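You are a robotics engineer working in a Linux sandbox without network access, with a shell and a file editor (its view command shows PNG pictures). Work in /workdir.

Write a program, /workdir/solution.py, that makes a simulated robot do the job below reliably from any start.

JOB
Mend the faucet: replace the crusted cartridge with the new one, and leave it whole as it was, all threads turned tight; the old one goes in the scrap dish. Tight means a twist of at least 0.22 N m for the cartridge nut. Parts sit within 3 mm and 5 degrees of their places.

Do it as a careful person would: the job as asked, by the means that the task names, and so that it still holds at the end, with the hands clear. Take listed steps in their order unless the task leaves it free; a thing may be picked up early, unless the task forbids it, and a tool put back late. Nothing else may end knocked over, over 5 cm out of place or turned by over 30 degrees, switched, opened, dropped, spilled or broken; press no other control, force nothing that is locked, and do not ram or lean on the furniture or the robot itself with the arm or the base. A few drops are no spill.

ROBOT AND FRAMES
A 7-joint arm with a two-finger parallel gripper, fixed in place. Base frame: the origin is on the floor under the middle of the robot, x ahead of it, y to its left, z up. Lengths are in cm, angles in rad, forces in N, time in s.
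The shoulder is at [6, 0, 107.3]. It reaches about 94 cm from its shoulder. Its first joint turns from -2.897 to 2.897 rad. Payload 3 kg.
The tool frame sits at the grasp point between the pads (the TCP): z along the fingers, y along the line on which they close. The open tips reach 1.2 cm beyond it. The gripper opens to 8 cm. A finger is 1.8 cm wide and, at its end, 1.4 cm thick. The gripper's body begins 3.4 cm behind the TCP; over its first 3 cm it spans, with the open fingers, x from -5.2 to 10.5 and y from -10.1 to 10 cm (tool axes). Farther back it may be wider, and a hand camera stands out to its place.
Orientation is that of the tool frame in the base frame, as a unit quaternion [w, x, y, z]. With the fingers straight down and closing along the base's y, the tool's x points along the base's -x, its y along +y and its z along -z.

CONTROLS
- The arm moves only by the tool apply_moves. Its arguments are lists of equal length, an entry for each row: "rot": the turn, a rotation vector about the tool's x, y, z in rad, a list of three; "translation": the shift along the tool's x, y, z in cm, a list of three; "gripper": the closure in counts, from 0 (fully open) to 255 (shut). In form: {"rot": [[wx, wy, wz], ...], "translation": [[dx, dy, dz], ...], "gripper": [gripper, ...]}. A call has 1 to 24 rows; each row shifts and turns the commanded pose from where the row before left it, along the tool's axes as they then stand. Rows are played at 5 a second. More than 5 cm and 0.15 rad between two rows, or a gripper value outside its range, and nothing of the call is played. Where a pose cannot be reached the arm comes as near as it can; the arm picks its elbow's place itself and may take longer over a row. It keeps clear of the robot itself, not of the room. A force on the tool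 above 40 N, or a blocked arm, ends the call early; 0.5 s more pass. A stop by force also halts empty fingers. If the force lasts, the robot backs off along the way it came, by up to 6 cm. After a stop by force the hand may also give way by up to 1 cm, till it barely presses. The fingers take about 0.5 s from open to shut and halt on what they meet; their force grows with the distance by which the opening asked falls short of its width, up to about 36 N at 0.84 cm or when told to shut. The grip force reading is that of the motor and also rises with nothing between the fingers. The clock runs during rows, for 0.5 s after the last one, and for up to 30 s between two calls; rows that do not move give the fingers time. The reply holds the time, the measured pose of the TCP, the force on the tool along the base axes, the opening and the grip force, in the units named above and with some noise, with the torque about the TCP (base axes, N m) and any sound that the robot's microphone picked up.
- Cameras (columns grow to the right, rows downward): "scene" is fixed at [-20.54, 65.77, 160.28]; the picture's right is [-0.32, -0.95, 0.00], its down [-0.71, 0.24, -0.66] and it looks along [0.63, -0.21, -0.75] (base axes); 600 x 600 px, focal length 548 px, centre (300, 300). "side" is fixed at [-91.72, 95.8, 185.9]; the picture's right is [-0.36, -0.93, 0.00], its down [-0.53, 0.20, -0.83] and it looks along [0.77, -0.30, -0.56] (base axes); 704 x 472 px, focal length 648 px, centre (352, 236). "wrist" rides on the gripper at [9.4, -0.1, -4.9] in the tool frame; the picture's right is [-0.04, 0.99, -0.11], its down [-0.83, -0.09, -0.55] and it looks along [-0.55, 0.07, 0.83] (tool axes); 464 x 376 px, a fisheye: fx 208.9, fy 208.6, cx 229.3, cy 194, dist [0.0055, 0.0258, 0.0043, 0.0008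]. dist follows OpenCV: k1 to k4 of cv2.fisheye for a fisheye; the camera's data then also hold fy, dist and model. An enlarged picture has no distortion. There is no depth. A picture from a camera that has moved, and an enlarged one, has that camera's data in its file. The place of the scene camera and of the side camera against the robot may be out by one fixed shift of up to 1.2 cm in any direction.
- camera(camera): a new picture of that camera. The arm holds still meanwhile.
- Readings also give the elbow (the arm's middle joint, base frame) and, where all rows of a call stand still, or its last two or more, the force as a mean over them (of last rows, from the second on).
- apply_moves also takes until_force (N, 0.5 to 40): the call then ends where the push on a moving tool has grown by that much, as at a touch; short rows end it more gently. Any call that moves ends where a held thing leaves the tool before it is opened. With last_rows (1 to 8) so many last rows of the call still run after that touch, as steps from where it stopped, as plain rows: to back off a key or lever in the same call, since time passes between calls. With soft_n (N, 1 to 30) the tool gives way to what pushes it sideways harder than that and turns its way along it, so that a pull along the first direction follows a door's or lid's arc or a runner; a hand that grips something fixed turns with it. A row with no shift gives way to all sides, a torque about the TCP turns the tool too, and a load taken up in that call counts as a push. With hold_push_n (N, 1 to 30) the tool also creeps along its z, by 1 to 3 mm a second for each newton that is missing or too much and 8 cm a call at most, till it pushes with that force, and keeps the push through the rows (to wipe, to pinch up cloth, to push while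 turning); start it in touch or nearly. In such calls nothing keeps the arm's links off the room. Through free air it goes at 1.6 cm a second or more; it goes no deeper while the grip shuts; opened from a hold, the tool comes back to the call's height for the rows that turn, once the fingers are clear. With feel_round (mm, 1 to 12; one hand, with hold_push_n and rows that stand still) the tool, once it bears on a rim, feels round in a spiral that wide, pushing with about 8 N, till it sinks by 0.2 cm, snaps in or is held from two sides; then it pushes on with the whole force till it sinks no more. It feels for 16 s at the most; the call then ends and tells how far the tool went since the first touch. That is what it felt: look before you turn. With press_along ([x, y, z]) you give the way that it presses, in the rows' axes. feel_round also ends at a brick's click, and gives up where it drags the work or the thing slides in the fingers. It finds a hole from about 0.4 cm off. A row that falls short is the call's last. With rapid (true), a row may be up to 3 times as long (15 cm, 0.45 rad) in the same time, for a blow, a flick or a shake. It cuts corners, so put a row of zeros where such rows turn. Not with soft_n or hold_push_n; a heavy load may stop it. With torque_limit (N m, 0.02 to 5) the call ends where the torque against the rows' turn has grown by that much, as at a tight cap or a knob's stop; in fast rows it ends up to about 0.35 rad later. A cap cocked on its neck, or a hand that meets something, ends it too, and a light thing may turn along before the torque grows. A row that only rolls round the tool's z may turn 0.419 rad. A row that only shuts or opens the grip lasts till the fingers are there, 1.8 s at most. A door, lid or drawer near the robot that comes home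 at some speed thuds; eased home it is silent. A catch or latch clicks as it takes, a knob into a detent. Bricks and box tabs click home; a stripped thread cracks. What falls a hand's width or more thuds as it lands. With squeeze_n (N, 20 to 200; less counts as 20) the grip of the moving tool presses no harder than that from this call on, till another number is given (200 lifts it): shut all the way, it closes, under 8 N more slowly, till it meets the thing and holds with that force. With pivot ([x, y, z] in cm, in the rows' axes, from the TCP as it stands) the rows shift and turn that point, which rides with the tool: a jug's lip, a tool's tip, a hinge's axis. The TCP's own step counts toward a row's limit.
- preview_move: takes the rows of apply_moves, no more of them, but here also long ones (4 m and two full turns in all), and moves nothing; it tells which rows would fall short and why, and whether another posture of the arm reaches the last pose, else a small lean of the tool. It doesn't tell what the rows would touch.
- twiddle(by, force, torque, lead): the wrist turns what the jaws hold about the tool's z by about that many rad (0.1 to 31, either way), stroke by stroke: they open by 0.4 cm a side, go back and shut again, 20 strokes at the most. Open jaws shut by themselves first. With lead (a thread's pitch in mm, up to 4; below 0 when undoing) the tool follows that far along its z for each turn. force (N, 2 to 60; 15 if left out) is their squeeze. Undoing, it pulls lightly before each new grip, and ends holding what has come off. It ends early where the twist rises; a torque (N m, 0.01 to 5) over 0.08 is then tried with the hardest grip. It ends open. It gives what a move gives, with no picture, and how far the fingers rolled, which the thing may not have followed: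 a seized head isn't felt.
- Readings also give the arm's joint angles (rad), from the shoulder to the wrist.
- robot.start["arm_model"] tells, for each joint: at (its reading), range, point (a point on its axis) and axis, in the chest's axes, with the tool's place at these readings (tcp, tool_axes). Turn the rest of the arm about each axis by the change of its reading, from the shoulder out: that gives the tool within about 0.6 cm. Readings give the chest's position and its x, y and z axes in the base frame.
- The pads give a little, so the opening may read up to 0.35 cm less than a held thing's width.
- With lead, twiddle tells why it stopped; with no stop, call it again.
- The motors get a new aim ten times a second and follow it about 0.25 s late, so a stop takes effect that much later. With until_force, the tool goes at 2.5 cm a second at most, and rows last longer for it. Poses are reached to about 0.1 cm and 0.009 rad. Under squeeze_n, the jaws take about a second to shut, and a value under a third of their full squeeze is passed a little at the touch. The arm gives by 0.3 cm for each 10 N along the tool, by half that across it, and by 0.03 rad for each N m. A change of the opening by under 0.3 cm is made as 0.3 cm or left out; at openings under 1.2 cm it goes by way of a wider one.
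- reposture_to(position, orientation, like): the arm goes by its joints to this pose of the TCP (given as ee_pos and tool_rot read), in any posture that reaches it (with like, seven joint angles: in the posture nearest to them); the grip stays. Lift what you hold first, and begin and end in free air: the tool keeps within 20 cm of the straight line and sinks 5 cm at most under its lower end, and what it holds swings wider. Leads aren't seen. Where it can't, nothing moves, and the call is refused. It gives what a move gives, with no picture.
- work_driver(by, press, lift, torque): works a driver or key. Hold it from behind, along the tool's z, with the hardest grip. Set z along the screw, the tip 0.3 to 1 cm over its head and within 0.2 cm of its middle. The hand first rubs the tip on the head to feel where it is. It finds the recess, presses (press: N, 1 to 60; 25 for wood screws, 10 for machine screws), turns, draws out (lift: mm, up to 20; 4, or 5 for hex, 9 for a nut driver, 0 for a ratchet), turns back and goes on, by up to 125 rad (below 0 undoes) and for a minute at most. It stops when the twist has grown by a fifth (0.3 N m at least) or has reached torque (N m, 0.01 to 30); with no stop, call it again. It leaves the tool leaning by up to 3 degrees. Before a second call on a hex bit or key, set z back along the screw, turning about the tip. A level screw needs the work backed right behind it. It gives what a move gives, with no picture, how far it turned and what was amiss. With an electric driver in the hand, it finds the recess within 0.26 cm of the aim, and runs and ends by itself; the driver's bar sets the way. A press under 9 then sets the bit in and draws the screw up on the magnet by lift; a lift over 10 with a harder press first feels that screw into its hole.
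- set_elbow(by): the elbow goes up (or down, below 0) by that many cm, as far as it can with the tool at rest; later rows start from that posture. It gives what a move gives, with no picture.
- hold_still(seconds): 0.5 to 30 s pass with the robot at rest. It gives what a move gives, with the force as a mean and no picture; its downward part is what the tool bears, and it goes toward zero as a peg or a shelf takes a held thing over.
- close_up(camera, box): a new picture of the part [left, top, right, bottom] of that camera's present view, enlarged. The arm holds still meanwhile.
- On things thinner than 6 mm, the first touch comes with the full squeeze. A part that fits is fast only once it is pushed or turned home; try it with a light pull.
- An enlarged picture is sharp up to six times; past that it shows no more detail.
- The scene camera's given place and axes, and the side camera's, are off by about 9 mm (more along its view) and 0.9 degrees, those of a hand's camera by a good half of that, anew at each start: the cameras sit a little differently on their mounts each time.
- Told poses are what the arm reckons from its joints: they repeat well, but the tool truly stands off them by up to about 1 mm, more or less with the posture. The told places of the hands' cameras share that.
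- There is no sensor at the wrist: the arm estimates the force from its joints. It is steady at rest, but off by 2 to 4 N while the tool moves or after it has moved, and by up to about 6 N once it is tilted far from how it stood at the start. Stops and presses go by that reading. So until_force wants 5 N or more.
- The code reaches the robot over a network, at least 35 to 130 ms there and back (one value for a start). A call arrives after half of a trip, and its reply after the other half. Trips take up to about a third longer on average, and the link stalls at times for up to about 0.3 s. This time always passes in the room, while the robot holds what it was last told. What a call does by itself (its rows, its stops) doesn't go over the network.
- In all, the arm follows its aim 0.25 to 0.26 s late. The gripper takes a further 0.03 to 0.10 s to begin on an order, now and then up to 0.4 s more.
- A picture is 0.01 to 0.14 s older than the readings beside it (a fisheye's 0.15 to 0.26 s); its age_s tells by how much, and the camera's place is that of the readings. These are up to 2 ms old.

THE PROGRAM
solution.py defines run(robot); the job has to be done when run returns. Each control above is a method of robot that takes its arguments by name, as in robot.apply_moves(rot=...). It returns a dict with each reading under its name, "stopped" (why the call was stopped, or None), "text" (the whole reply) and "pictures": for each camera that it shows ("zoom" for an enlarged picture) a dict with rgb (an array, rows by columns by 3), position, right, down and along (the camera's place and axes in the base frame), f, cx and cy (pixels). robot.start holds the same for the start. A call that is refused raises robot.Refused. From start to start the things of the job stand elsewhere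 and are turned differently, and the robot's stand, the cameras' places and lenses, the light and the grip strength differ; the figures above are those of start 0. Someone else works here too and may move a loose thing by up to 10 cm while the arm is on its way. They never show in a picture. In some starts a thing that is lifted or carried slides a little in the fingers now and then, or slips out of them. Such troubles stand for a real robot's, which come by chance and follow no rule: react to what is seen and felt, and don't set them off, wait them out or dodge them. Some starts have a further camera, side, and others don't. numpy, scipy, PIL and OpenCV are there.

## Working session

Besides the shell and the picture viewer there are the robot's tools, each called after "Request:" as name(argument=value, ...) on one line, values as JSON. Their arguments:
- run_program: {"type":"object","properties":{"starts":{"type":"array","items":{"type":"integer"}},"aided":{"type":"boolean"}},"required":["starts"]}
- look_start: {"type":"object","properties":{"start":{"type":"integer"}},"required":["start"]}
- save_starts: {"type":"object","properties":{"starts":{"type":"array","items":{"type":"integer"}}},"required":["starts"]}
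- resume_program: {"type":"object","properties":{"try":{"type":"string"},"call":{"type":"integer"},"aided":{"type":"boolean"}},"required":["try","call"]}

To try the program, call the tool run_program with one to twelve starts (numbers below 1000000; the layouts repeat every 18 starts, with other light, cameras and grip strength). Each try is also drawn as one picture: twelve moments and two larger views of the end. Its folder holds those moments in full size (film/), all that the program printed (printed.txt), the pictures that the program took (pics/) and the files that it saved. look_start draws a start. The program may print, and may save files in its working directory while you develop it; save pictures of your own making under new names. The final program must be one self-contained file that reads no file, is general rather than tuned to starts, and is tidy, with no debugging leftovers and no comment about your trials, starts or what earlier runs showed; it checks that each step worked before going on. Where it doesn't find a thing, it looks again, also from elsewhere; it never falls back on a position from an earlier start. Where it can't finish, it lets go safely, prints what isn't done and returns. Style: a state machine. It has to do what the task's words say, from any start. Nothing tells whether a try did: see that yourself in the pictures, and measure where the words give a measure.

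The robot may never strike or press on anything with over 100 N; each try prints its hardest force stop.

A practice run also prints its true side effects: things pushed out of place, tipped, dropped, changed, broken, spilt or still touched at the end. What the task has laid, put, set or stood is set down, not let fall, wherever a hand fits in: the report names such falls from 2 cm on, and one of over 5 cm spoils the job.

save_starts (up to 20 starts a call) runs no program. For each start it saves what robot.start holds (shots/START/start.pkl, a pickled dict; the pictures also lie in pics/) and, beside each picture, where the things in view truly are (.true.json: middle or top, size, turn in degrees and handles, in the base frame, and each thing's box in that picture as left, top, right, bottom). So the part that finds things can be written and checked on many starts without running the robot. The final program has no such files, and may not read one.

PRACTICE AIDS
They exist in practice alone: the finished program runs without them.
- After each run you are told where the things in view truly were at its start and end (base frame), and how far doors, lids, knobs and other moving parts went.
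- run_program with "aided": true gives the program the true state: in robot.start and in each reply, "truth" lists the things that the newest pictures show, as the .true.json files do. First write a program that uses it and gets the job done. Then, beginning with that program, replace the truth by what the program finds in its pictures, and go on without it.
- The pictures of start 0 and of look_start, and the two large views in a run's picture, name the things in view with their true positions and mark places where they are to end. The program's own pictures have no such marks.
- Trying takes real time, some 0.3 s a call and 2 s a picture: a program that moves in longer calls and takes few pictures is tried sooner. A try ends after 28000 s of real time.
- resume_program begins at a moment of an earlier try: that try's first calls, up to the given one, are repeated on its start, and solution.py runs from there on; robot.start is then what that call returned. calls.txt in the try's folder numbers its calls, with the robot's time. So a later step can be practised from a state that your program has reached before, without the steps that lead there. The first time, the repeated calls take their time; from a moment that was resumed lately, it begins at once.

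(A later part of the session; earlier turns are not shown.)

```bash
cd /workdir && cat src/e_arm.py src/f_bench.py
```

```text
# --------------------------------------------------------------------- arm

UPPER_ARM, FOREARM, WRIST_LINK, HAND_LENGTH = 32.66, 39.28, 8.8, 20.7
WIDEST_GAP = 8.0
DOWN = np.diag([-1.0, 1.0, -1.0, 1.0])


class Trouble(Exception):
    """A step didn't work."""


class Dropped(Trouble):
    """The part is no longer in the fingers."""


class Arm:
    """Moves, grips and pictures, with a simple model of what the arm can reach."""

    def __init__(self, robot):
        self.robot, self.reading = robot, robot.start
        self.aim = self.home = self.frame
        self.closure = 0
        self.holding = False
        self.sounds = ""
        model = robot.start["arm_model"]
        self.shoulder = np.add(robot.start["chest position"], model["point"][0])
        self.mid_roll, self.roll_span = np.mean(model["range"][6]), np.ptp(model["range"][6]) / 2
        self.mount = Mount()
        self.first_view = View(robot.start["pictures"]["wrist"], self.mount)
        self.camera = inverse(self.frame) @ self.first_view.told

    @property
    def frame(self):
        turn = Rotation.from_quat(np.roll(self.reading["tool_rot"], -1))
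        return pose(self.reading["ee_pos"], turn.as_rotvec())

    @property
    def gap(self):
        return round(self.reading["finger_gap"], 1)

    # Reach

    def link(self, place, axis):
        """The direction of the short link between the wrist and the hand."""
        forearm = unit((place - HAND_LENGTH * axis - self.shoulder) * [1, 1, 0]) - 0.25 * UP
        return unit(forearm - (forearm * axis).sum(-1, keepdims=True) * axis)

    def wrist(self, frames):
        place, axis = frames[..., :3, 3], frames[..., :3, 2]
        return place - HAND_LENGTH * axis - WRIST_LINK * self.link(place, axis)

    def roll(self, frames):
        """The last joint's angle, counted from the middle of its range."""
        link = self.link(frames[..., :3, 3], frames[..., :3, 2])
        x, y = ((link * frames[..., :3, i]).sum(-1) for i in (0, 1))
        return wrap(np.arctan2(y, -x) - self.mid_roll)

    def tool(self, place, roll, axis=-UP):
        x = -self.link(place, axis)
        frame = pose(place)
        frame[:3, :3] = np.column_stack([x, np.cross(axis, x), axis])
        return frame @ pose(turn=(roll + self.mid_roll) * UP)

    def slack(self, frames):
        """How much farther the arm could stretch."""
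        return UPPER_ARM + FOREARM - np.linalg.norm(self.wrist(frames) - self.shoulder, axis=-1)

    def reaches(self, frames, spare=0.3):
        return ((self.slack(frames) > spare)
                & (flat_distance(self.wrist(frames), self.shoulder) > 24)
                & (np.abs(self.roll(frames)) < self.roll_span - 0.22))

    def elbow(self, frame):
        """Where the elbow is when it stands highest, as this model of the arm assumes."""
        wrist = self.wrist(frame)
        span = min(np.linalg.norm(self.shoulder - wrist), UPPER_ARM + FOREARM - 0.01)
        back = unit(self.shoulder - wrist)
        bend = math.acos((FOREARM ** 2 + span ** 2 - UPPER_ARM ** 2) / (2 * FOREARM * span))
        way = back * math.cos(bend) + unit(UP - back[2] * back) * math.sin(bend)
        return wrist + FOREARM * way

    def forearm(self, frame):
        """The room that the wrist and the forearm take up."""
        wrist = self.wrist(frame)
        way = unit(self.elbow(frame) - wrist)
        return Shape(1.0).rod(6.0, wrist - 3 * way, wrist + 25 * way, marked=False)

    def path(self, start, goal, step=3.0, turn=0.13):
        """Poses along a straight line, rolling the way that keeps the last joint in range."""
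        shift, swing = goal[:3, 3] - start[:3, 3], turn_between(start[:3, 2], goal[:3, 2])
        joint = self.reading["joint angles"][6] - self.mid_roll
        roll = joint + wrap(self.roll(start) - joint)
        rolled = self.roll(goal) - roll

        def poses(count):
            return np.array([self.tool(start[:3, 3] + t * shift, roll + t * rolled,
                                       pose(turn=t * swing)[:3, :3] @ start[:3, 2])
                             for t in np.linspace(0, 1, count + 1)])

        trial = poses(16)
        steps = inverse(trial[:-1]) @ trial[1:]
        turning = len(steps) * Rotation.from_matrix(steps[:, :3, :3]).magnitude().max()
        return poses(math.ceil(max(1, np.linalg.norm(shift) / step, turning / turn)))[1:]

    # Motion

    def call(self, control, **arguments):
        self.reading = getattr(self.robot, control)(**arguments)
        self.sounds += str(self.reading.get("heard") or "")
        return self.reading["stopped"] or ""

    def play(self, frames, **options):
        """Run through these poses; returns why the arm stopped early, if it did."""
        for start in range(0, len(frames), 24):
            poses = np.array([self.aim, *frames[start:start + 24]])
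            steps = inverse(poses[:-1]) @ poses[1:]
            stop = self.call("apply_moves", translation=steps[:, :3, 3].tolist(),
                             rot=Rotation.from_matrix(steps[:, :3, :3]).as_rotvec().tolist(),
                             gripper=[self.closure] * len(steps), **options)
            self.aim = self.frame
            if self.holding and (self.gap < 0.3 or "left the tool" in stop):
                self.holding = False
                raise Dropped("it slipped out of the fingers")
            if stop or "hold_push_n" in options:
                return stop
            error = np.abs(self.aim - poses[-1])
            if error[:3, 3].max() > 2 or error[:3, :3].max() > 0.12:
                raise Trouble("the arm fell short")
            self.aim = poses[-1]
        return ""

    def feel(self, goal, step, force):
        """Move until the tool meets this much resistance; returns whether it did."""
        return bool(self.play(self.path(self.aim, goal, step), until_force=force))

    def move(self, goal, step=3.0, **options):
        """Move through what should be free air."""
        if not np.allclose(self.aim, goal, atol=0.002):
            stop = self.play(self.path(self.aim, goal, step), **options)
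            if stop:
                raise Trouble(f"the arm was stopped: {stop}")

    def settle(self, goal, tolerance=0.04):
        """Take out what is left of the error between the measured pose and the goal."""
        for _ in range(3):
            self.aim = self.frame
            error = np.abs(self.aim - goal)
            if error[:3, 3].max() <= tolerance and error[:3, :3].max() <= tolerance / 8:
                break
            self.move(goal, 0.5)

    def raise_elbow(self):
        """Bring the elbow back up if it has sagged to one side."""
        across = unit(np.cross(UP, self.wrist(self.frame) - self.shoulder))
        if abs((self.reading["elbow"] - self.shoulder) @ across) > 6:
            self.call("set_elbow", by=20)

    def shut(self, force):
        self.closure = 255
        self.play([self.aim] * 3, squeeze_n=force)

    def open(self, gap=WIDEST_GAP):
        self.holding = False
        gap = min(gap, WIDEST_GAP)
        self.closure = round(255 * (1 - gap / WIDEST_GAP))
        if abs(self.gap - gap) > 0.3:
            self.play([self.aim] * 2)

    def twiddle(self, **arguments):
        """Turn what is between the fingers, stroke by stroke; returns why that ended early."""
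        if not self.holding:
            self.raise_elbow()
        axis = self.frame[:3, 3]
        stop = self.call("twiddle", **arguments)
        self.aim = self.frame
        self.holding = "still held" in stop
        self.closure = 255 if self.holding else max(0, round(255 * (1 - self.gap / WIDEST_GAP)))
        if not self.holding and flat_distance(self.frame[:3, 3], axis) > 0.6:
            raise Trouble("the hand has wandered off the thread's axis")
        return stop

    # Pictures

    def hand(self, frame):
        return [Thing("palm", PALM, frame), Thing("fingers", fingers(self.gap), frame)]

    def foreseen(self, frame):
        """The hand camera as it would stand with the tool in this pose."""
        view = copy.copy(self.first_view)
        view.told, view.blockers = frame @ self.camera, self.hand(frame)
        return view

    def wide_view(self):
        self.call("hold_still", seconds=0.5)
        picture = self.robot.camera(camera="wrist")["pictures"]["wrist"]
        return View(picture, self.mount, self.hand(self.frame))

    def close_view(self, points, margin=15):
        """A picture enlarged round these points."""
        self.call("hold_still", seconds=0.5)
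        view = self.foreseen(self.frame)
        pixels = view.project(points)
        half = min(np.ptp(pixels, axis=0).max() / 2 + margin, 0.36 * view.size.min())
        middle = np.clip((pixels.min(0) + pixels.max(0)) / 2, half, view.size - half)
        box = [int(v) for v in (*(middle - half), *(middle + half))]
        picture = self.robot.close_up(camera="wrist", box=box)["pictures"]["zoom"]
        return View(picture, self.mount, self.hand(self.frame))


# ------------------------------------------------- the bench, and planning

MAX_LEAN = 0.98        # of the tool, from straight down
HANDY_REACH = 58       # level distance from the shoulder at which the arm works best


class Part(Thing):
    """A part of the faucet, wherever it is at present."""

    def __init__(self, name, kind, faucet, size):
        super().__init__(name, kind.shape.scaled(size), raised(faucet, kind.seat * size))
        self.kind, self.size, self.seat = kind, size, self.frame

    @property
    def centre(self):
        """The middle of its main body, in its own frame."""
        return self.shape.solids[0].frame[:3, 3]

    @property
    def middle(self):
        return placed(self.frame, self.centre[None])[0]

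    @property
    def over_seat(self):
        return self.place[2] - self.seat[2, 3]

    @property
    def on_axis(self):
        """Whether it stands upright in its seat or in the way down to it."""
        return bool(flat_distance(self.place, self.seat[:3, 3]) < 0.2 and tilt(self.frame) < 0.07
                    and -0.5 < self.over_seat < self.kind.entry + 0.5)

    @property
    def askew(self):
        """How far it is turned from the way that it should point in its seat."""
        return 0.0 if self.kind.is_round else abs(heading(inverse(self.seat) @ self.frame))

    def width_in(self, tool):
        """How wide it is along the line on which the fingers close."""
        return np.ptp(self.skin @ tool[:3, 1])


class Bench:
    """Where everything is, and where the hand has room."""

    def __init__(self, arm, faucet, size):
        self.arm = arm
        self.dish, self.leaflet = Thing("scrap dish", DISH), Thing("leaflet", LEAFLET)
        self.set_faucet(faucet, size)
        line = np.arange(-60.0, 61.0)
        self.cells = np.dstack(np.meshgrid(line, line, [0.0], indexing="ij")) + faucet[:3, 3]
        self.inland = np.zeros(self.cells.shape[:2])
        self.shunned = []       # spots where a part couldn't be set down

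    def set_faucet(self, faucet, size):
        self.height, self.size = faucet[2, 3], size
        self.body = Thing("faucet body", BODY.scaled(size), faucet)
        self.lever = Part("lever", LEVER_KIND, faucet, size)
        self.shroud = Part("shroud", SHROUD_KIND, faucet, size)
        self.nut = Part("cartridge nut", NUT_KIND, faucet, size)
        self.old = Part("crusted cartridge", CARTRIDGE_KIND, faucet, size)
        self.new = Part("new cartridge", CARTRIDGE_KIND, faucet, size)
        self.new.frame = None

    def things(self, but=None):
        every = (self.body, self.lever, self.shroud, self.nut, self.old, self.new,
                 self.dish, self.leaflet)
        return [t for t in every if t is not but and t.frame is not None]

    def below(self, place):
        return np.array([place[0], place[1], self.height])

    def map_top(self, views):
        """Note, for each cell of the bench top, how far it is from the bench's edge."""
        cells = self.cells.reshape(-1, 3)
        votes = np.zeros(len(cells))
        for view in views:
            bare, inside = view.sample(view.colours["bench"], cells)
            votes += np.where(bare, 1, -1) * inside * view.open_to(cells, self.things(), 0.5)
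        top = (votes > 0).reshape(self.inland.shape)
        labels, _ = ndimage.label(ndimage.binary_opening(top, iterations=2))
        largest = np.argwhere(labels == np.bincount(labels[labels > 0]).argmax())
        outline = cv2.convexHull(largest[:, ::-1].astype(np.int32))
        top = cv2.fillConvexPoly(np.zeros(top.shape, np.uint8), outline, 1)
        self.inland = ndimage.distance_transform_edt(top)

    def from_edge(self, points):
        index = (points - self.cells[0, 0])[:, :2]
        return ndimage.map_coordinates(self.inland, index.T, order=1)

    def strays(self, views, colour):
        """The places where these pictures show something on the bench that isn't known."""
        cells = self.cells.reshape(-1, 3) + 2 * UP
        odd, seen = np.zeros(len(cells)), np.zeros(len(cells))
        for view in views:
            behind = cells + (cells - view.eye) * 2 / (view.eye[2] - cells[:, 2:])
            shows, usable = view.sample(view.colours[colour], cells)
            if colour == "blue":
                usable &= view.open_to(cells, self.things(), 0.2)
            else:
                usable &= view.open_to(behind, self.things(), 1.0) & (self.from_edge(behind) > 2)
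            odd, seen = odd + (shows & usable), seen + usable
        share = (odd / (seen + 0.5)).reshape(self.inland.shape) * (self.inland > 0)
        share = ndimage.gaussian_filter(share, 1.2)
        peaks = (share == ndimage.maximum_filter(share, 7)) & (share > 0.15)
        return list(cells[peaks.ravel()][np.argsort(-share[peaks])[:3]])

    # Clearance

    def room(self, shape, frames, but=None, with_top=True):
        """How near this shape, in any of these frames, comes to the things or the bench top."""
        points = placed(frames, shape.skin).reshape(-1, 3)
        least = points[:, 2].min() - self.height if with_top else np.inf
        for thing in self.things(but):
            near = thing.distance(points).min()
            if near < least + 2:
                theirs = placed(inverse(frames), thing.skin).reshape(-1, 3)
                least = min(least, near, shape.distance(theirs).min())
        return least

    def arm_room(self, frame, but=None, with_top=True):
        return min(self.room(HAND, frame, but, with_top),
                   self.room(self.arm.forearm(frame), pose(), but) - 0.5)

    def way_room(self, start, goal, load, but):
        """The least room on a straight way, for the arm and what it has at its fingers."""
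        frames = np.array([start, *self.arm.path(start, goal, 2.5, 0.2)])
        return min(self.room(load, frames, but), self.room(HAND, frames, but),
                   *(self.arm_room(frame, but) for frame in frames[::3]))

    def fits_round(self, part, tool, gap):
        """Whether the hand, this far open, can come down to this pose round the part."""
        way_in = raised(tool, np.arange(0.0, 7, 2)[:, None])
        tips = placed(way_in, fingers(gap).skin).reshape(-1, 3)
        return (part.distance(tips).min() > 0.1 and self.room(fingers(gap), way_in, part) > 0.1
                and self.arm_room(tool) > 0.1)

    # Choices

    def lookouts(self, target, height, count):
        """Poses from which the hand camera sees this place, from well-spread sides."""
        points = target + np.vstack([np.eye(3), -np.eye(3)[:2]]) * 1.5
        options = []
        for lift in (0, 5, 10, 18):
            for place in disc(target + (height + lift) * UP, 18, 6):
                for roll in np.linspace(-2.4, 2.4, 9):
                    frame = self.arm.tool(place, roll)
                    view = self.arm.foreseen(frame)
                    sight = unit(target - view.eye)
                    aside = math.acos(min(sight @ view.frame[:3, 2], 1))
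                    if aside < 0.55 and self.arm.reaches(frame, spare=2):
                        cost = aside + 0.03 * lift + 0.02 * flat_distance(place, target)
                        options.append([cost + 0.05 * abs(roll), frame, view, sight])
        chosen = []
        while options and len(chosen) < count:
            options.sort(key=first)
            _, frame, view, sight = options.pop(0)
            if (view.open_to(points, self.things(), -0.5).mean() > 0.3
                    and min(self.arm_room(frame), self.room(fingers(WIDEST_GAP), frame)) > 3):
                chosen.append(frame)
                for option in options:
                    option[0] += 2 * max(0.0, 1 - np.linalg.norm(option[3] - sight))
        return sorted(chosen, key=self.arm.roll, reverse=bool(self.arm.roll(self.arm.aim) > 0))

    def choose_grasp(self, part, for_seat, tried=()):
        """The best reachable and clear grasp: the tool's pose on the part, and the hold."""
        options = []
        for hold in part.kind.holds:
            turns, leans = (np.radians(v).ravel()
                            for v in np.meshgrid(hold.turns, np.arange(-175, 180, 5)))
            grasps = (pose(hold.height * part.size * UP, np.outer(turns, UP)) @ DOWN
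                      @ pose(turn=np.outer(leans, [0, 1, 0])))
            tools = part.frame @ grasps
            slant = np.arccos(np.clip(-tools[:, 2, 2], -1, 1))
            left_over = np.abs(leans - np.clip(leans, -0.4, MAX_LEAN))
            cost = (hold.cost + 3 * np.abs(leans) + 8 * left_over + slant
                    + 3 * np.abs(tools[:, 2, 1]) + 0.3 * np.abs(self.arm.roll(tools) - 0.5)
                    + 2 * np.maximum(0, 2 - self.arm.slack(tools)))
            if for_seat and part is not self.nut:
                cost += 4 * ~self.arm.reaches(part.seat @ grasps)
            for other in tried:
                cost += 1.5 * (np.abs(tools - other)[:, :3, :3].max((1, 2)) < 0.3)
            usable = np.flatnonzero((slant < MAX_LEAN) & self.arm.reaches(tools)
                                    & ((leans == 0) | (not part.on_axis)))
            options += [(cost[i], grasps[i], hold) for i in usable]
        best = (np.inf, None, None)
        for cost, grasp, hold in sorted(options, key=first):
            if cost >= best[0]:
                break
            tool = part.frame @ grasp
            if self.fits_round(part, tool, open_for(hold.width * part.size)):
                crowding = max(0.0, 2 - self.arm_room(tool, but=part))
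                best = min(best, (cost + crowding, grasp, hold), key=first)
        return best[1:]

    def choose_drag(self, part):
        """For a part that can't be grasped well: where to catch it, and where to drag it."""
        arm = self.arm
        turns = [DOWN @ pose(turn=(0, lean, 0)) for lean in np.linspace(-0.4, MAX_LEAN, 8)]
        tools = spread_over(part.middle + np.outer((0, 0.5, 1), UP),
                            (headings(36)[:, None] @ turns).reshape(-1, 4, 4))
        tools = sorted(tools[arm.reaches(tools)], key=part.width_in)
        tool = next((t for t in tools if self.fits_round(part, t, WIDEST_GAP)), None)
        if tool is None:
            raise Trouble("there is no room to grasp it")
        load = Shape(1.0).add(fingers(WIDEST_GAP)).add(part.shape, inverse(tool) @ part.frame)
        options = []
        for angle in np.arange(12) * math.pi / 6:
            way = pose(np.outer((2, 4, 6, 8), level(angle))) @ tool
            room = min(self.room(load, way, part, with_top=False),
                       *(self.arm_room(frame, part, with_top=False) for frame in way))
            if room > 0.1 and arm.reaches(way).all() and self.from_edge(way[-1:, :3, 3])[0] > 5:
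                reach = flat_distance(way[-1, :3, 3], arm.shoulder)
                options.append((max(abs(reach - HANDY_REACH), 12) - 3 * min(room, 3), way[-1]))
        if not options:
            raise Trouble("there is no room to move it")
        return tool, min(options, key=first)[1]

    def set_down_pose(self, part, in_hand):
        """The tool's pose that stands the held part on the origin, as upright as it can."""
        swing = turn_between(in_hand[:3, 2], -UP)
        load = np.vstack([placed(in_hand, part.shape.skin), fingers(self.arm.gap).skin])
        for lean in np.linspace(min(np.linalg.norm(swing), MAX_LEAN), 0, 20):
            tool = DOWN @ pose(turn=lean * unit(swing))
            middle = placed(tool @ in_hand, part.centre[None])[0]
            tool[:3, 3] = -middle[0], -middle[1], -placed(tool, load)[:, 2].min()
            if placed(tool, HAND.skin)[:, 2].min() > 0.6:
                break
        return tool

    def choose_set_down(self, part, in_hand, spots, berth):
        """A reachable pose that stands the part on one of these spots, best ones first."""
        turned = headings(18) @ self.set_down_pose(part, in_hand)
        best = (np.inf, None)
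        for rank, spot in enumerate(spots):
            tools = pose(spot) @ turned
            tools = tools[self.arm.reaches(tools, spare=1)]
            costs = 0.02 * rank + 0.3 * np.abs(self.arm.roll(tools))
            for cost, tool in sorted(zip(costs, tools), key=first):
                if cost >= best[0]:
                    break
                spare = self.arm_room(tool, but=part, with_top=False)
                if spare > 0.5:
                    frame = tool @ in_hand
                    clear = min(self.room(part.shape, frame, but=part, with_top=False),
                                self.from_edge(placed(frame, part.shape.skin)).min())
                    cost += max(0.0, 3 - spare) + max(0.0, berth - clear)
                    best = min(best, (cost, tool), key=first)
        if best[1] is None:
            raise Trouble("there is no room to set it down")
        return best[1]

    def free_spots(self, part):
        """Places to park a part: handy, and away from the edge and from everything else."""
        spots = disc(self.body.place, 40, 2.5)
        apart = np.min([t.distance(spots + h * UP) for t in self.things(but=part) for h in (1, 6)]
                       + [flat_distance(spots, place) - 3 for place in self.shunned], axis=0)
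        from_edge, reach = self.from_edge(spots), flat_distance(spots, self.arm.shoulder)
        cost = (0.1 * flat_distance(spots, self.body.place) + np.maximum(0, 11 - apart)
                + np.maximum(0, 12 - from_edge) + np.maximum(0, np.abs(reach - HANDY_REACH) - 12))
        usable = (apart > 5) & (from_edge > 5) & (reach < 76)
        return spots[usable][np.argsort(cost[usable])[:30]]


def open_for(width):
    return round(min(width + 2.4, WIDEST_GAP), 1)
```

```bash
cd /workdir && cat src/g_job.py
```

```text
# ----------------------------------------------------------------- the job

SQUEEZE = 28            # N
LIGHT_SQUEEZE = 20      # N
TOUCH = 6               # N
THREAD_PITCH = 1.5      # mm
NUT_TORQUE = 0.38       # N m
ASKEW = 0.06            # rad by which a fitted part may be turned
SURE = 0.55             # the share of an outline that has to show for a part to count as seen
LIKELY = 0.4            # the same where nothing could be mistaken for it
ATTEMPTS = 12           # grasps, and setbacks, allowed for one step


class State(Enum):
    SURVEY = auto()
    MEASURE = auto()
    NEXT_STEP = auto()
    SEEK = auto()
    APPROACH = auto()
    DRAG = auto()
    GRIP = auto()
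    UNSCREW = auto()
    LIFT = auto()
    PARK = auto()
    SCRAP = auto()
    INSERT = auto()
    PRESS = auto()
    TIGHTEN = auto()
    RELEASE = auto()
    VERIFY = auto()
    CHECK_STEM = auto()
    WITHDRAW = auto()
    GIVE_UP = auto()
    END = auto()


# What follows on the states that are not tried again after a setback.
NOT_REPEATED = {State.CHECK_STEM: State.NEXT_STEP, State.GIVE_UP: State.WITHDRAW,
                State.WITHDRAW: State.END}


class Goal(Enum):
    BENCH = "taken off"
    DISH = "put in the scrap dish"
    SEAT = "fitted"


class Job:
    """The state machine. Each state is a method of the same name that returns the next state."""

    def __init__(self, robot):
        self.robot, self.arm = robot, Arm(robot)
        self.bench = None
        self.overview = []      # wide pictures of the bench
        self.steps = None       # what is still to do, as (part, goal)
        self.in_hand = None     # the held part's frame, seen from the tool
        self.hold = None        # where on the part the fingers close
        self.tried = []         # the grasps used in this step
        self.secured = False    # whether the hand has set, pushed or turned the part home
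        self.clings = False     # whether it has to be stripped off a finger, on its seat
        self.setbacks = 0       # in this step
        self.refits = 0         # how often the new cartridge had to be fitted again

    def run(self):
        state = State.SURVEY
        while state is not State.END:
            try:
                state = getattr(self, state.name.lower())()
            except (Trouble, self.robot.Refused) as trouble:
                state = self.recover(state, trouble)

    def recover(self, state, trouble):
        print(f"{state.name.lower()} ({self.part.name if self.steps else 'faucet'}): {trouble}")
        self.setbacks += 1
        if state in NOT_REPEATED:
            return NOT_REPEATED[state]
        if isinstance(trouble, Dropped):
            self.part.frame = self.arm.frame @ self.in_hand
        if self.setbacks > ATTEMPTS:
            return State.GIVE_UP
        if not self.steps:
            return State.SURVEY
        return State.LIFT if self.arm.holding else State.SEEK

    @property
    def part(self):
        return self.steps[0][0]

    @property
    def goal(self):
        return self.steps[0][1]

    @property
    def width(self):
        return self.hold.width * self.part.size

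    # Moving about

    def travel(self, goal):
        """Go up as far as need be, across, and gently down to the goal."""
        arm, held = self.arm, self.part if self.arm.holding else None
        if np.allclose(arm.aim, goal, atol=0.002):
            return
        load = Shape(1.0).add(fingers(arm.gap))
        if held:
            load.add(held.shape, self.in_hand)
        for height in max(arm.aim[2, 3], goal[2, 3]) + np.arange(0, 44, 2):
            ends = [raised(frame, height - frame[2, 3]) for frame in (arm.aim, goal)]
            lowest = min(placed(end, load.skin)[:, 2].min() for end in ends)
            if lowest > self.bench.height + 5 and self.bench.way_room(*ends, load, held) > 2:
                break
        arm.move(ends[0], 1.5 if held else 3.0)
        arm.raise_elbow()
        arm.move(ends[1], 2.0 if held else 3.0)
        arm.settle(ends[1], tolerance=0.15)
        if height > goal[2, 3] + 8:
            arm.move(raised(goal, 6), 2.0)
        arm.move(goal, 0.6, until_force=10)
        if held:
            held.frame = arm.frame @ self.in_hand

    def above(self, tool, part, margin=1.0):
        """The tool's pose, raised until the fingertips are clear of the part's top."""
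        tips = placed(tool, fingers(WIDEST_GAP).skin)[:, 2].min()
        return raised(tool, max(0.0, part.skin[:, 2].max() + margin - tips))

    def views_from(self, lookouts, points=None):
        views = []
        for lookout in lookouts:
            self.travel(lookout)
            views.append(self.arm.wide_view() if points is None else self.arm.close_view(points))
        return views

    def pinch(self):
        """Close the fingers on the part, and check by their gap that they have it."""
        arm = self.arm
        arm.open(self.width + 0.45)
        arm.shut(SQUEEZE + 2 * min(len(self.tried) - 1, 3))
        if abs(arm.gap - self.width) > 0.55:
            raise Trouble("the fingers didn't close on it")
        arm.holding = True

    # Looking

    def look_down_on(self, place, roll):
        """Three wide pictures from side by side, high above this place."""
        arm, views = self.arm, []
        outward = unit((place - arm.shoulder) * [1, 1, 0])
        reach = flat_distance(place, arm.shoulder)
        middle = place + 40 * UP + (np.clip(reach - 4, 38, 64) - reach) * outward
        arm.move(raised(arm.aim, max(0.0, middle[2] - arm.aim[2, 3])))
        for side in (-15, 0, 15):
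            arm.move(arm.tool(middle + side * np.cross(UP, outward), roll - arm.mid_roll), 4.0)
            views.append(arm.wide_view())
        return views

    def sweeps(self, place):
        """Wide pictures of the bench: round this place, then toward either end."""
        bench = self.bench
        yield self.views_from(bench.lookouts(place, 26, 3))
        for aside in placed(bench.body.frame, np.array([(-25, 0, 2), (25, 0, 2)])):
            yield self.views_from(bench.lookouts(aside, 32, 2))

    def locate_dish(self):
        """Find the dish: from where the hand is, and failing that from elsewhere."""
        bench = self.bench
        last = bench.body.place if bench.dish.frame is None else bench.dish.place
        for views in chain([[self.arm.wide_view()]], self.sweeps(last)):
            seen, frame = find_dish(views, last, 60, bench.things(but=bench.dish))
            if seen > LIKELY:
                bench.dish.frame = frame
                return
        raise Trouble("the scrap dish is not to be seen")

    def is_bare(self, points):
        """Whether the bench is free under and round these points, as far as can be seen."""
        view = self.arm.wide_view()
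        cells = disc(self.bench.below(points.mean(0)), 10, 0.7)
        cells = cells[flat_distance(cells[:, None], points).min(1) < 2]
        bare, inside = view.sample(view.colours["bench"], cells)
        return (~bare & inside & view.open_to(cells, self.bench.things(), 0.6)).mean() < 0.08

    def confirm(self, part):
        """Check that the part is where it is thought to be, and correct small errors."""
        arm, others = self.arm, self.bench.things(but=part)
        if arm.foreseen(arm.frame).open_to(part.skin, others).mean() < 0.3:
            return
        views = [arm.close_view(part.skin)]
        turn = 0 if part.kind.is_round else 0.05
        spread = (*(PLAY_IN_SEAT if part.on_axis else PLAY_ON_TOP), turn)
        seen, frame = search(part.shape, part.frame[None].repeat(4, 0), views, spread, 0.25, others)
        if seen < (SURE if part.on_axis else LIKELY):
            raise Trouble("it is not where it was")
        part.frame = frame

    def inspect_grip(self):
        """See how the part sits in the fingers, in which it may have slid."""
        part, tool = self.part, self.arm.frame
        part.frame = tool @ self.in_hand
        views = [self.arm.close_view(part.skin, margin=25)]
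        turn = 0 if part.kind.is_round or self.hold.flats else 0.05
        guesses = part.frame[None].repeat(16, 0)
        kept = search(part.shape, guesses[:4], views, (0.2, 0.2, 0, 0, 0, turn), 0.25)
        slid = search(part.shape, guesses, views, (0.4, 0.4, 0.6, 0.12, 0.12, 2 * turn), 0.4)
        seen, part.frame = slid if slid[0] > kept[0] + 0.04 else kept
        if seen > SURE:
            self.in_hand = inverse(tool) @ part.frame
        return seen > SURE

    def on_a_finger(self):
        """Whether the part has gone along with one of the opened fingers."""
        part, arm = self.part, self.arm
        sides = pose(np.outer((-0.5, 0.5), (0, arm.gap - self.width, 0)))
        guesses = (arm.frame @ sides @ self.in_hand).repeat(8, 0)
        views = [arm.close_view(placed(guesses, part.shape.skin).reshape(-1, 3))]
        return search(part.shape, guesses, views, (0.3,) * 3 + (0.06,) * 3, 0.3)[0] > SURE

    def study(self, place):
        """Look at a place from several sides; returns the belief in the part, and its frame."""
        part, bench = self.part, self.bench
        near_faucet = flat_distance(place, bench.body.place) < 20
        lookouts = bench.lookouts(place, max(11, near_faucet * (bench.height + 20 - place[2])), 3)
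        if len(lookouts) < 2:
            return 0.0, None
        reach = np.linalg.norm(part.shape.skin - part.centre, axis=1).max() + 1.5
        views = self.views_from(lookouts, place + np.vstack([np.eye(3), -np.eye(3)]) * reach)
        return find_part(part, views, place, bench.height, bench.things())

    def hiding_places(self, last):
        """Where to look for the part, the likeliest places first."""
        bench = self.bench
        if not self.setbacks:
            yield last
        for count, views in enumerate(self.sweeps(last)):
            yield from bench.strays(views, "blue" if self.part is bench.new else "odd")
            if count == 0:
                top = self.clear_height() + (0.5 if self.part.kind is CARTRIDGE_KIND else -1.5)
                yield np.array([*bench.body.place[:2], top])
                corners = np.array([(x, y, 2.3) for x in (4, -4) for y in (-4, 4)])
                yield from placed(bench.body.frame, corners)

    # States

    def survey(self):
        """Find the faucet with a fixed camera, then look at the bench from high above it."""
        arm, again = self.arm, self.setbacks
        arm.move(raised(arm.aim, max(0.0, arm.home[2, 3] - arm.aim[2, 3])))
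        arm.move(arm.home)
        cameras = [name for name in ("scene", "side") if name in self.robot.start["pictures"]]
        camera = cameras[again % len(cameras)]
        view = View(self.robot.camera(camera=camera)["pictures"][camera])
        places = np.vstack([disc((*arm.shoulder[:2], h), 90, 1.2) for h in BENCH_HEIGHTS])
        seen, faucet = find_faucet([view], places, 2.0)
        for _ in range(2):
            self.overview = self.look_down_on(faucet[:3, 3], roll=0.6 * math.sin(2 * again))
            near = np.vstack([disc(faucet[:3, 3] + h * UP, 8, 1.0) for h in range(-6, 7, 2)])
            seen, faucet = find_faucet(self.overview, near, 1.0)
            if seen > LIKELY:
                break
            seen, faucet = 0.0, find_faucet(self.overview, places, 2.0)[1]
        if seen < LIKELY:
            raise Trouble("it is not to be seen")
        self.bench = bench = Bench(arm, faucet, USUAL_SIZE)
        seen, frame = find_leaflet(self.overview, bench.body.place, bench.things())
        if seen > LIKELY:
            bench.leaflet.frame = frame
        elif again < 2:
            raise Trouble("its leaflet, which the arm must avoid, is not to be seen")
        return State.MEASURE

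    def measure(self):
        """Fit the faucet's place and size, and the hand camera's seat, from all round."""
        arm, bench = self.arm, self.bench
        top = raised(bench.body.frame, 12)[:3, 3]
        lookouts = []
        for roll, lean, away in ((2.3, 0, 20), (1.15, -0.3, 5), (0, 0.35, 16), (-1.15, -0.2, 12),
                                 (-2.3, 0, 4)):
            upright = arm.tool(top, roll)
            options = (upright @ pose(turn=(0, lean * share, 0)) @ pose(-(away + more) * UP)
                       for more in (0, 4, 8, 14) for share in (1, 0.5, 0))
            lookouts += [next((f for f in options
                               if arm.reaches(f, spare=1) and bench.arm_room(f) > 4), None)]
        extent = placed(bench.body.frame, np.vstack([disc(0 * UP, 7, 3.5), disc(13 * UP, 3, 3)]))
        views = self.views_from([f for f in lookouts if f is not None], extent)
        faucet, size = measure_faucet(views + self.overview, bench.body.frame, arm.mount)
        if len(views) < 3 or score(FAUCET.scaled(size), faucet, views) < (LIKELY + SURE) / 2:
            arm.mount.error = pose()
            raise Trouble("its pictures don't agree")
        bench.set_faucet(faucet, size)
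        seen, frame = find_leaflet(self.overview, bench.body.place, [bench.body])
        if seen > LIKELY:
            bench.leaflet.frame = frame
        seen, frame = find_dish(self.overview, bench.body.place, 60, bench.things())
        if seen > LIKELY:
            bench.dish.frame = frame
        else:
            self.locate_dish()
        bench.map_top(self.overview)
        for place in bench.strays(self.overview, "blue")[:1]:
            bench.new.frame = pose(bench.below(place))
        covers = [bench.lever, bench.shroud, bench.nut]
        self.steps = ([(part, Goal.BENCH) for part in covers] + [(bench.old, Goal.DISH)]
                      + [(part, Goal.SEAT) for part in [bench.new, *covers[::-1]]])
        return State.NEXT_STEP

    def next_step(self):
        self.in_hand, self.tried, self.secured, self.setbacks = None, [], False, 0
        if not self.steps:
            print("The faucet is mended.")
            return State.WITHDRAW
        return State.SEEK if self.part is self.bench.new and not self.refits else State.APPROACH

    def seek(self):
        """Find a part whose place is not known well."""
        part, bench, arm = self.part, self.bench, self.arm
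        last = bench.below(bench.body.place if part.frame is None else part.middle) + 2 * UP
        if arm.gap > 0.3:
            arm.open(open_for(arm.gap))
        arm.move(raised(arm.aim, 5), 0.8)
        if self.in_hand is not None and arm.gap > 0.3 and self.on_a_finger():
            self.pinch()
            self.clings = True
            raise Trouble("it clings to a finger")
        arm.move(raised(arm.aim, max(0.0, bench.height + 26 - arm.aim[2, 3])))
        arm.open()
        part.frame, best = None, (0.0, None)
        for count, place in enumerate(self.hiding_places(last)):
            best = max(best, self.study(place), key=first)
            if best[0] > max(0.5, 0.62 - 0.04 * count):
                part.frame = best[1]
                return State.VERIFY
        print(f"The {part.name} is nowhere to be seen.")
        return State.GIVE_UP

    def approach(self):
        """Bring the open fingers round the part, looking on the way that it is still there."""
        part, arm = self.part, self.arm
        if len(self.tried) >= ATTEMPTS:
            return State.GIVE_UP
        self.in_hand, self.secured = None, False
        grasp, self.hold = self.bench.choose_grasp(part, self.goal is Goal.SEAT, self.tried)
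        if grasp is None:
            return State.DRAG
        self.travel(self.above(part.frame @ grasp, part))
        self.confirm(part)
        arm.open(open_for(self.width))
        arm.settle(self.above(part.frame @ grasp, part), tolerance=0.15)
        arm.move(part.frame @ grasp, 0.4, until_force=8)
        if not part.on_axis:
            self.confirm(part)
        arm.settle(part.frame @ grasp, tolerance=0.07)
        return State.GRIP

    def drag(self):
        """Catch the part any way and slide it out to where it can be grasped."""
        part, arm = self.part, self.arm
        start, end = self.bench.choose_drag(part)
        self.tried.append(start)
        self.travel(self.above(start, part))
        arm.move(start, 0.4, until_force=8)
        arm.shut(LIGHT_SQUEEZE)
        arm.feel(raised(end, 0.3), 0.5, 10)
        part.frame = arm.frame @ inverse(start) @ part.frame
        return State.SEEK

    def grip(self):
        part, arm = self.part, self.arm
        self.tried.append(arm.frame)
        self.clings = False
        self.pinch()
        self.in_hand = inverse(arm.frame) @ part.frame
        return State.UNSCREW if part is self.bench.nut and part.on_axis else State.LIFT

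    def unscrew(self):
        arm, effort = self.arm, {"force": 30}
        for _ in range(3):
            stop = arm.twiddle(by=-28, lead=-THREAD_PITCH, **effort)
            if arm.holding:
                self.in_hand[:2, 3] = 0
                return State.LIFT
            if stop:
                effort = {"force": 50, "torque": 1.0}
        raise Trouble("it doesn't come off its thread")

    def lift(self):
        """Draw the part straight up, see how it is held, and decide where it goes."""
        part, arm = self.part, self.arm
        part.frame = arm.frame @ self.in_hand
        on_faucet = flat_distance(part.middle, self.bench.body.place) < 3.5
        clear = self.clear_height() if on_faucet else self.bench.height + 2
        top = raised(arm.aim, max(1.6, clear - part.skin[:, 2].min()))
        if on_faucet:
            arm.move(raised(arm.aim, 1.6), 0.15)
        arm.move(top, 0.6)
        if (self.goal is Goal.SEAT or self.clings) and self.seat_pose() is not None:
            return State.INSERT
        self.inspect_grip()
        return State.SCRAP if self.goal is Goal.DISH else State.PARK

    def clear_height(self):
        """The height at which the held part's foot is clear of the faucet."""
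        bench = self.bench
        return 1 + max(t.skin[:, 2].max() for t in bench.things(but=self.part)
                       if flat_distance(t.place, bench.body.place) < 1)

    def seat_pose(self):
        """The tool's pose with the held part in its seat; None if this grip won't do."""
        part, arm, bench = self.part, self.arm, self.bench
        tools = part.seat @ headings(36 if part.kind.is_round else 1) @ inverse(self.in_hand)
        tools = tools[arm.reaches(tools) & (tools[:, 2, 2] < -math.cos(0.15))]
        if part is bench.nut:
            tools = sorted(tools, key=lambda tool: abs(arm.roll(tool) - 0.5))
        return next((tool for tool in tools if bench.arm_room(tool, but=part) > 0
                     and bench.room(fingers(arm.gap), tool, but=part) > 0), None)

    def set_down(self, tool):
        """Lower the part until it bears on something."""
        self.arm.move(raised(tool, 2), 0.6, until_force=8)
        if not self.arm.feel(raised(tool, -1.0), 0.15, TOUCH):
            raise Trouble("it met nothing to stand on")
        if self.arm.frame[2, 3] > tool[2, 3] + 1.2:
            raise Trouble("it met something on the way down")
        self.part.frame = raised(self.arm.frame, tool[2, 3] - self.arm.frame[2, 3]) @ self.in_hand

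    def park(self):
        """Stand the part on a free spot of the bench."""
        part, bench = self.part, self.bench
        tool = bench.choose_set_down(part, self.in_hand, bench.free_spots(part), berth=6)
        footprint = placed(tool @ self.in_hand, part.shape.skin)
        bench.shunned.append(footprint.mean(0))
        self.travel(raised(tool, 8))
        if not self.is_bare(footprint):
            raise Trouble("something lies where it was to stand")
        self.set_down(tool)
        bench.shunned.pop()
        return State.RELEASE

    def scrap(self):
        """Stand the part in the dish, having looked that the dish is still there."""
        part, bench = self.part, self.bench
        floor = bench.dish.place + DISH_FLOOR * UP
        tool = bench.choose_set_down(part, self.in_hand, [floor], berth=0)
        self.travel(raised(tool, 6))
        self.locate_dish()
        if flat_distance(bench.dish.place, floor) > 1:
            raise Trouble("the dish has moved")
        self.travel(raised(tool, 6))
        self.set_down(tool)
        self.secured = True
        return State.RELEASE

    def insert(self):
        """Lower the part onto its seat, feeling round for the way in if it catches."""
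        part, arm = self.part, self.arm
        self.travel(raised(self.seat_pose(), self.clear_height() - part.seat[2, 3]))
        tool = self.seat_pose() if self.inspect_grip() else None
        if tool is None:
            return State.PARK
        arm.settle(raised(tool, self.clear_height() - part.seat[2, 3]), tolerance=0.06)
        mouth = raised(tool, part.kind.entry * part.size + 0.4)
        if not arm.feel(mouth, 0.4, TOUCH):
            arm.settle(mouth)
            arm.feel(raised(tool, -0.6), 0.15, TOUCH)
        for _ in range(2):
            if arm.frame[2, 3] - tool[2, 3] > part.kind.rest + 0.2:
                arm.play([arm.aim] * 4, hold_push_n=12, feel_round=4)
        if arm.frame[2, 3] - tool[2, 3] > part.kind.rest + 0.2:
            raise Trouble("it doesn't go down to its seat")
        part.frame = part.seat
        if self.goal is not Goal.SEAT:
            return State.RELEASE
        return State.TIGHTEN if part is self.bench.nut else State.PRESS

    def press(self):
        """Push the part home. The shroud and the lever snap on; the cartridge just bottoms."""
        part, arm = self.part, self.arm
        arm.sounds = ""
        for force in (27,) if part is self.bench.new else (20, 29, 36):
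            bottomed = arm.feel(raised(arm.aim, -0.6 - 0.045 * force), 0.1, force)
            self.secured = bottomed if part is self.bench.new else "snap" in arm.sounds
            if self.secured:
                break
        return State.RELEASE

    def tighten(self):
        """Run the nut down its thread. One that binds within the first turn is cocked."""
        turned = 0.0
        for _ in range(3):
            stop = self.arm.twiddle(by=24, force=30, lead=THREAD_PITCH, torque=NUT_TORQUE)
            turned += self.arm.reading.get("fingers rolled") or 0.0
            if stop:
                break
        self.secured = "rose to the torque" in stop and turned > 2 * math.pi
        return State.RELEASE

    def release(self):
        part, arm = self.part, self.arm
        self.clings = False
        arm.open(open_for(self.width))
        arm.move(self.above(arm.aim, part, margin=2.5), 1.0)
        arm.open()
        self.confirm(part)
        return State.VERIFY if tilt(part.frame) < 0.1 else State.SEEK

    def verify(self):
        """Go on if the part is where this step wants it; else take it up again."""
        part, bench = self.part, self.bench
        if self.goal is Goal.SEAT:
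            done = self.secured and part.on_axis and part.over_seat < 0.25 and part.askew < ASKEW
        elif self.goal is Goal.DISH:
            offset = np.abs(placed(inverse(bench.dish.frame), part.middle[None])[0])
            done = (offset < DISH_ROOM).all() and (self.secured or self.setbacks > 2)
        else:
            done = (tilt(part.frame) < 0.2 and part.place[2] < bench.height + 0.5
                    and bench.room(part.shape, part.frame, but=part, with_top=False) > 2)
        if not done:
            return State.APPROACH
        print(f"The {part.name} is {self.goal.value}.")
        clamped = self.steps.pop(0) == (bench.nut, Goal.SEAT)
        return State.CHECK_STEM if clamped else State.NEXT_STEP

    def check_stem(self):
        """The nut may have dragged the cartridge round. If so, both are fitted again."""
        bench, new = self.bench, self.bench.new
        stem = raised(new.seat, new.kind.holds[0].height * new.size)[:3, 3]
        views = [self.arm.close_view(new.skin)]
        views += self.views_from(bench.lookouts(stem, 6, 2), new.skin)
        guesses = new.seat @ pose(turn=np.outer(np.linspace(-0.16, 0.16, 9), UP))
        seen, new.frame = search(new.shape, guesses, views, (*PLAY_IN_SEAT, 0.3), 0.08,
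                                 bench.things(but=new), final=0.025)
        if seen > SURE and new.askew > ASKEW and self.refits < 2:
            print("The new cartridge has turned under the nut.")
            self.refits += 1
            self.steps[:0] = [(bench.nut, Goal.BENCH), (new, Goal.SEAT), (bench.nut, Goal.SEAT)]
        return State.NEXT_STEP

    def give_up(self):
        """Say what is left, and set down what is held."""
        for part, goal in self.steps or ():
            print(f"Not done: the {part.name} is not {goal.value}.")
        if not self.steps:
            print("Not done: the faucet was not found, and nothing has been touched.")
        if self.arm.holding:
            self.park()
            self.release()
        return State.WITHDRAW

    def withdraw(self):
        arm = self.arm
        arm.open()
        if self.bench:
            arm.move(raised(arm.aim, max(0.0, self.bench.height + 32 - arm.aim[2, 3])), 2.0)
        return State.END


def run(robot):
    Job(robot).run()
```

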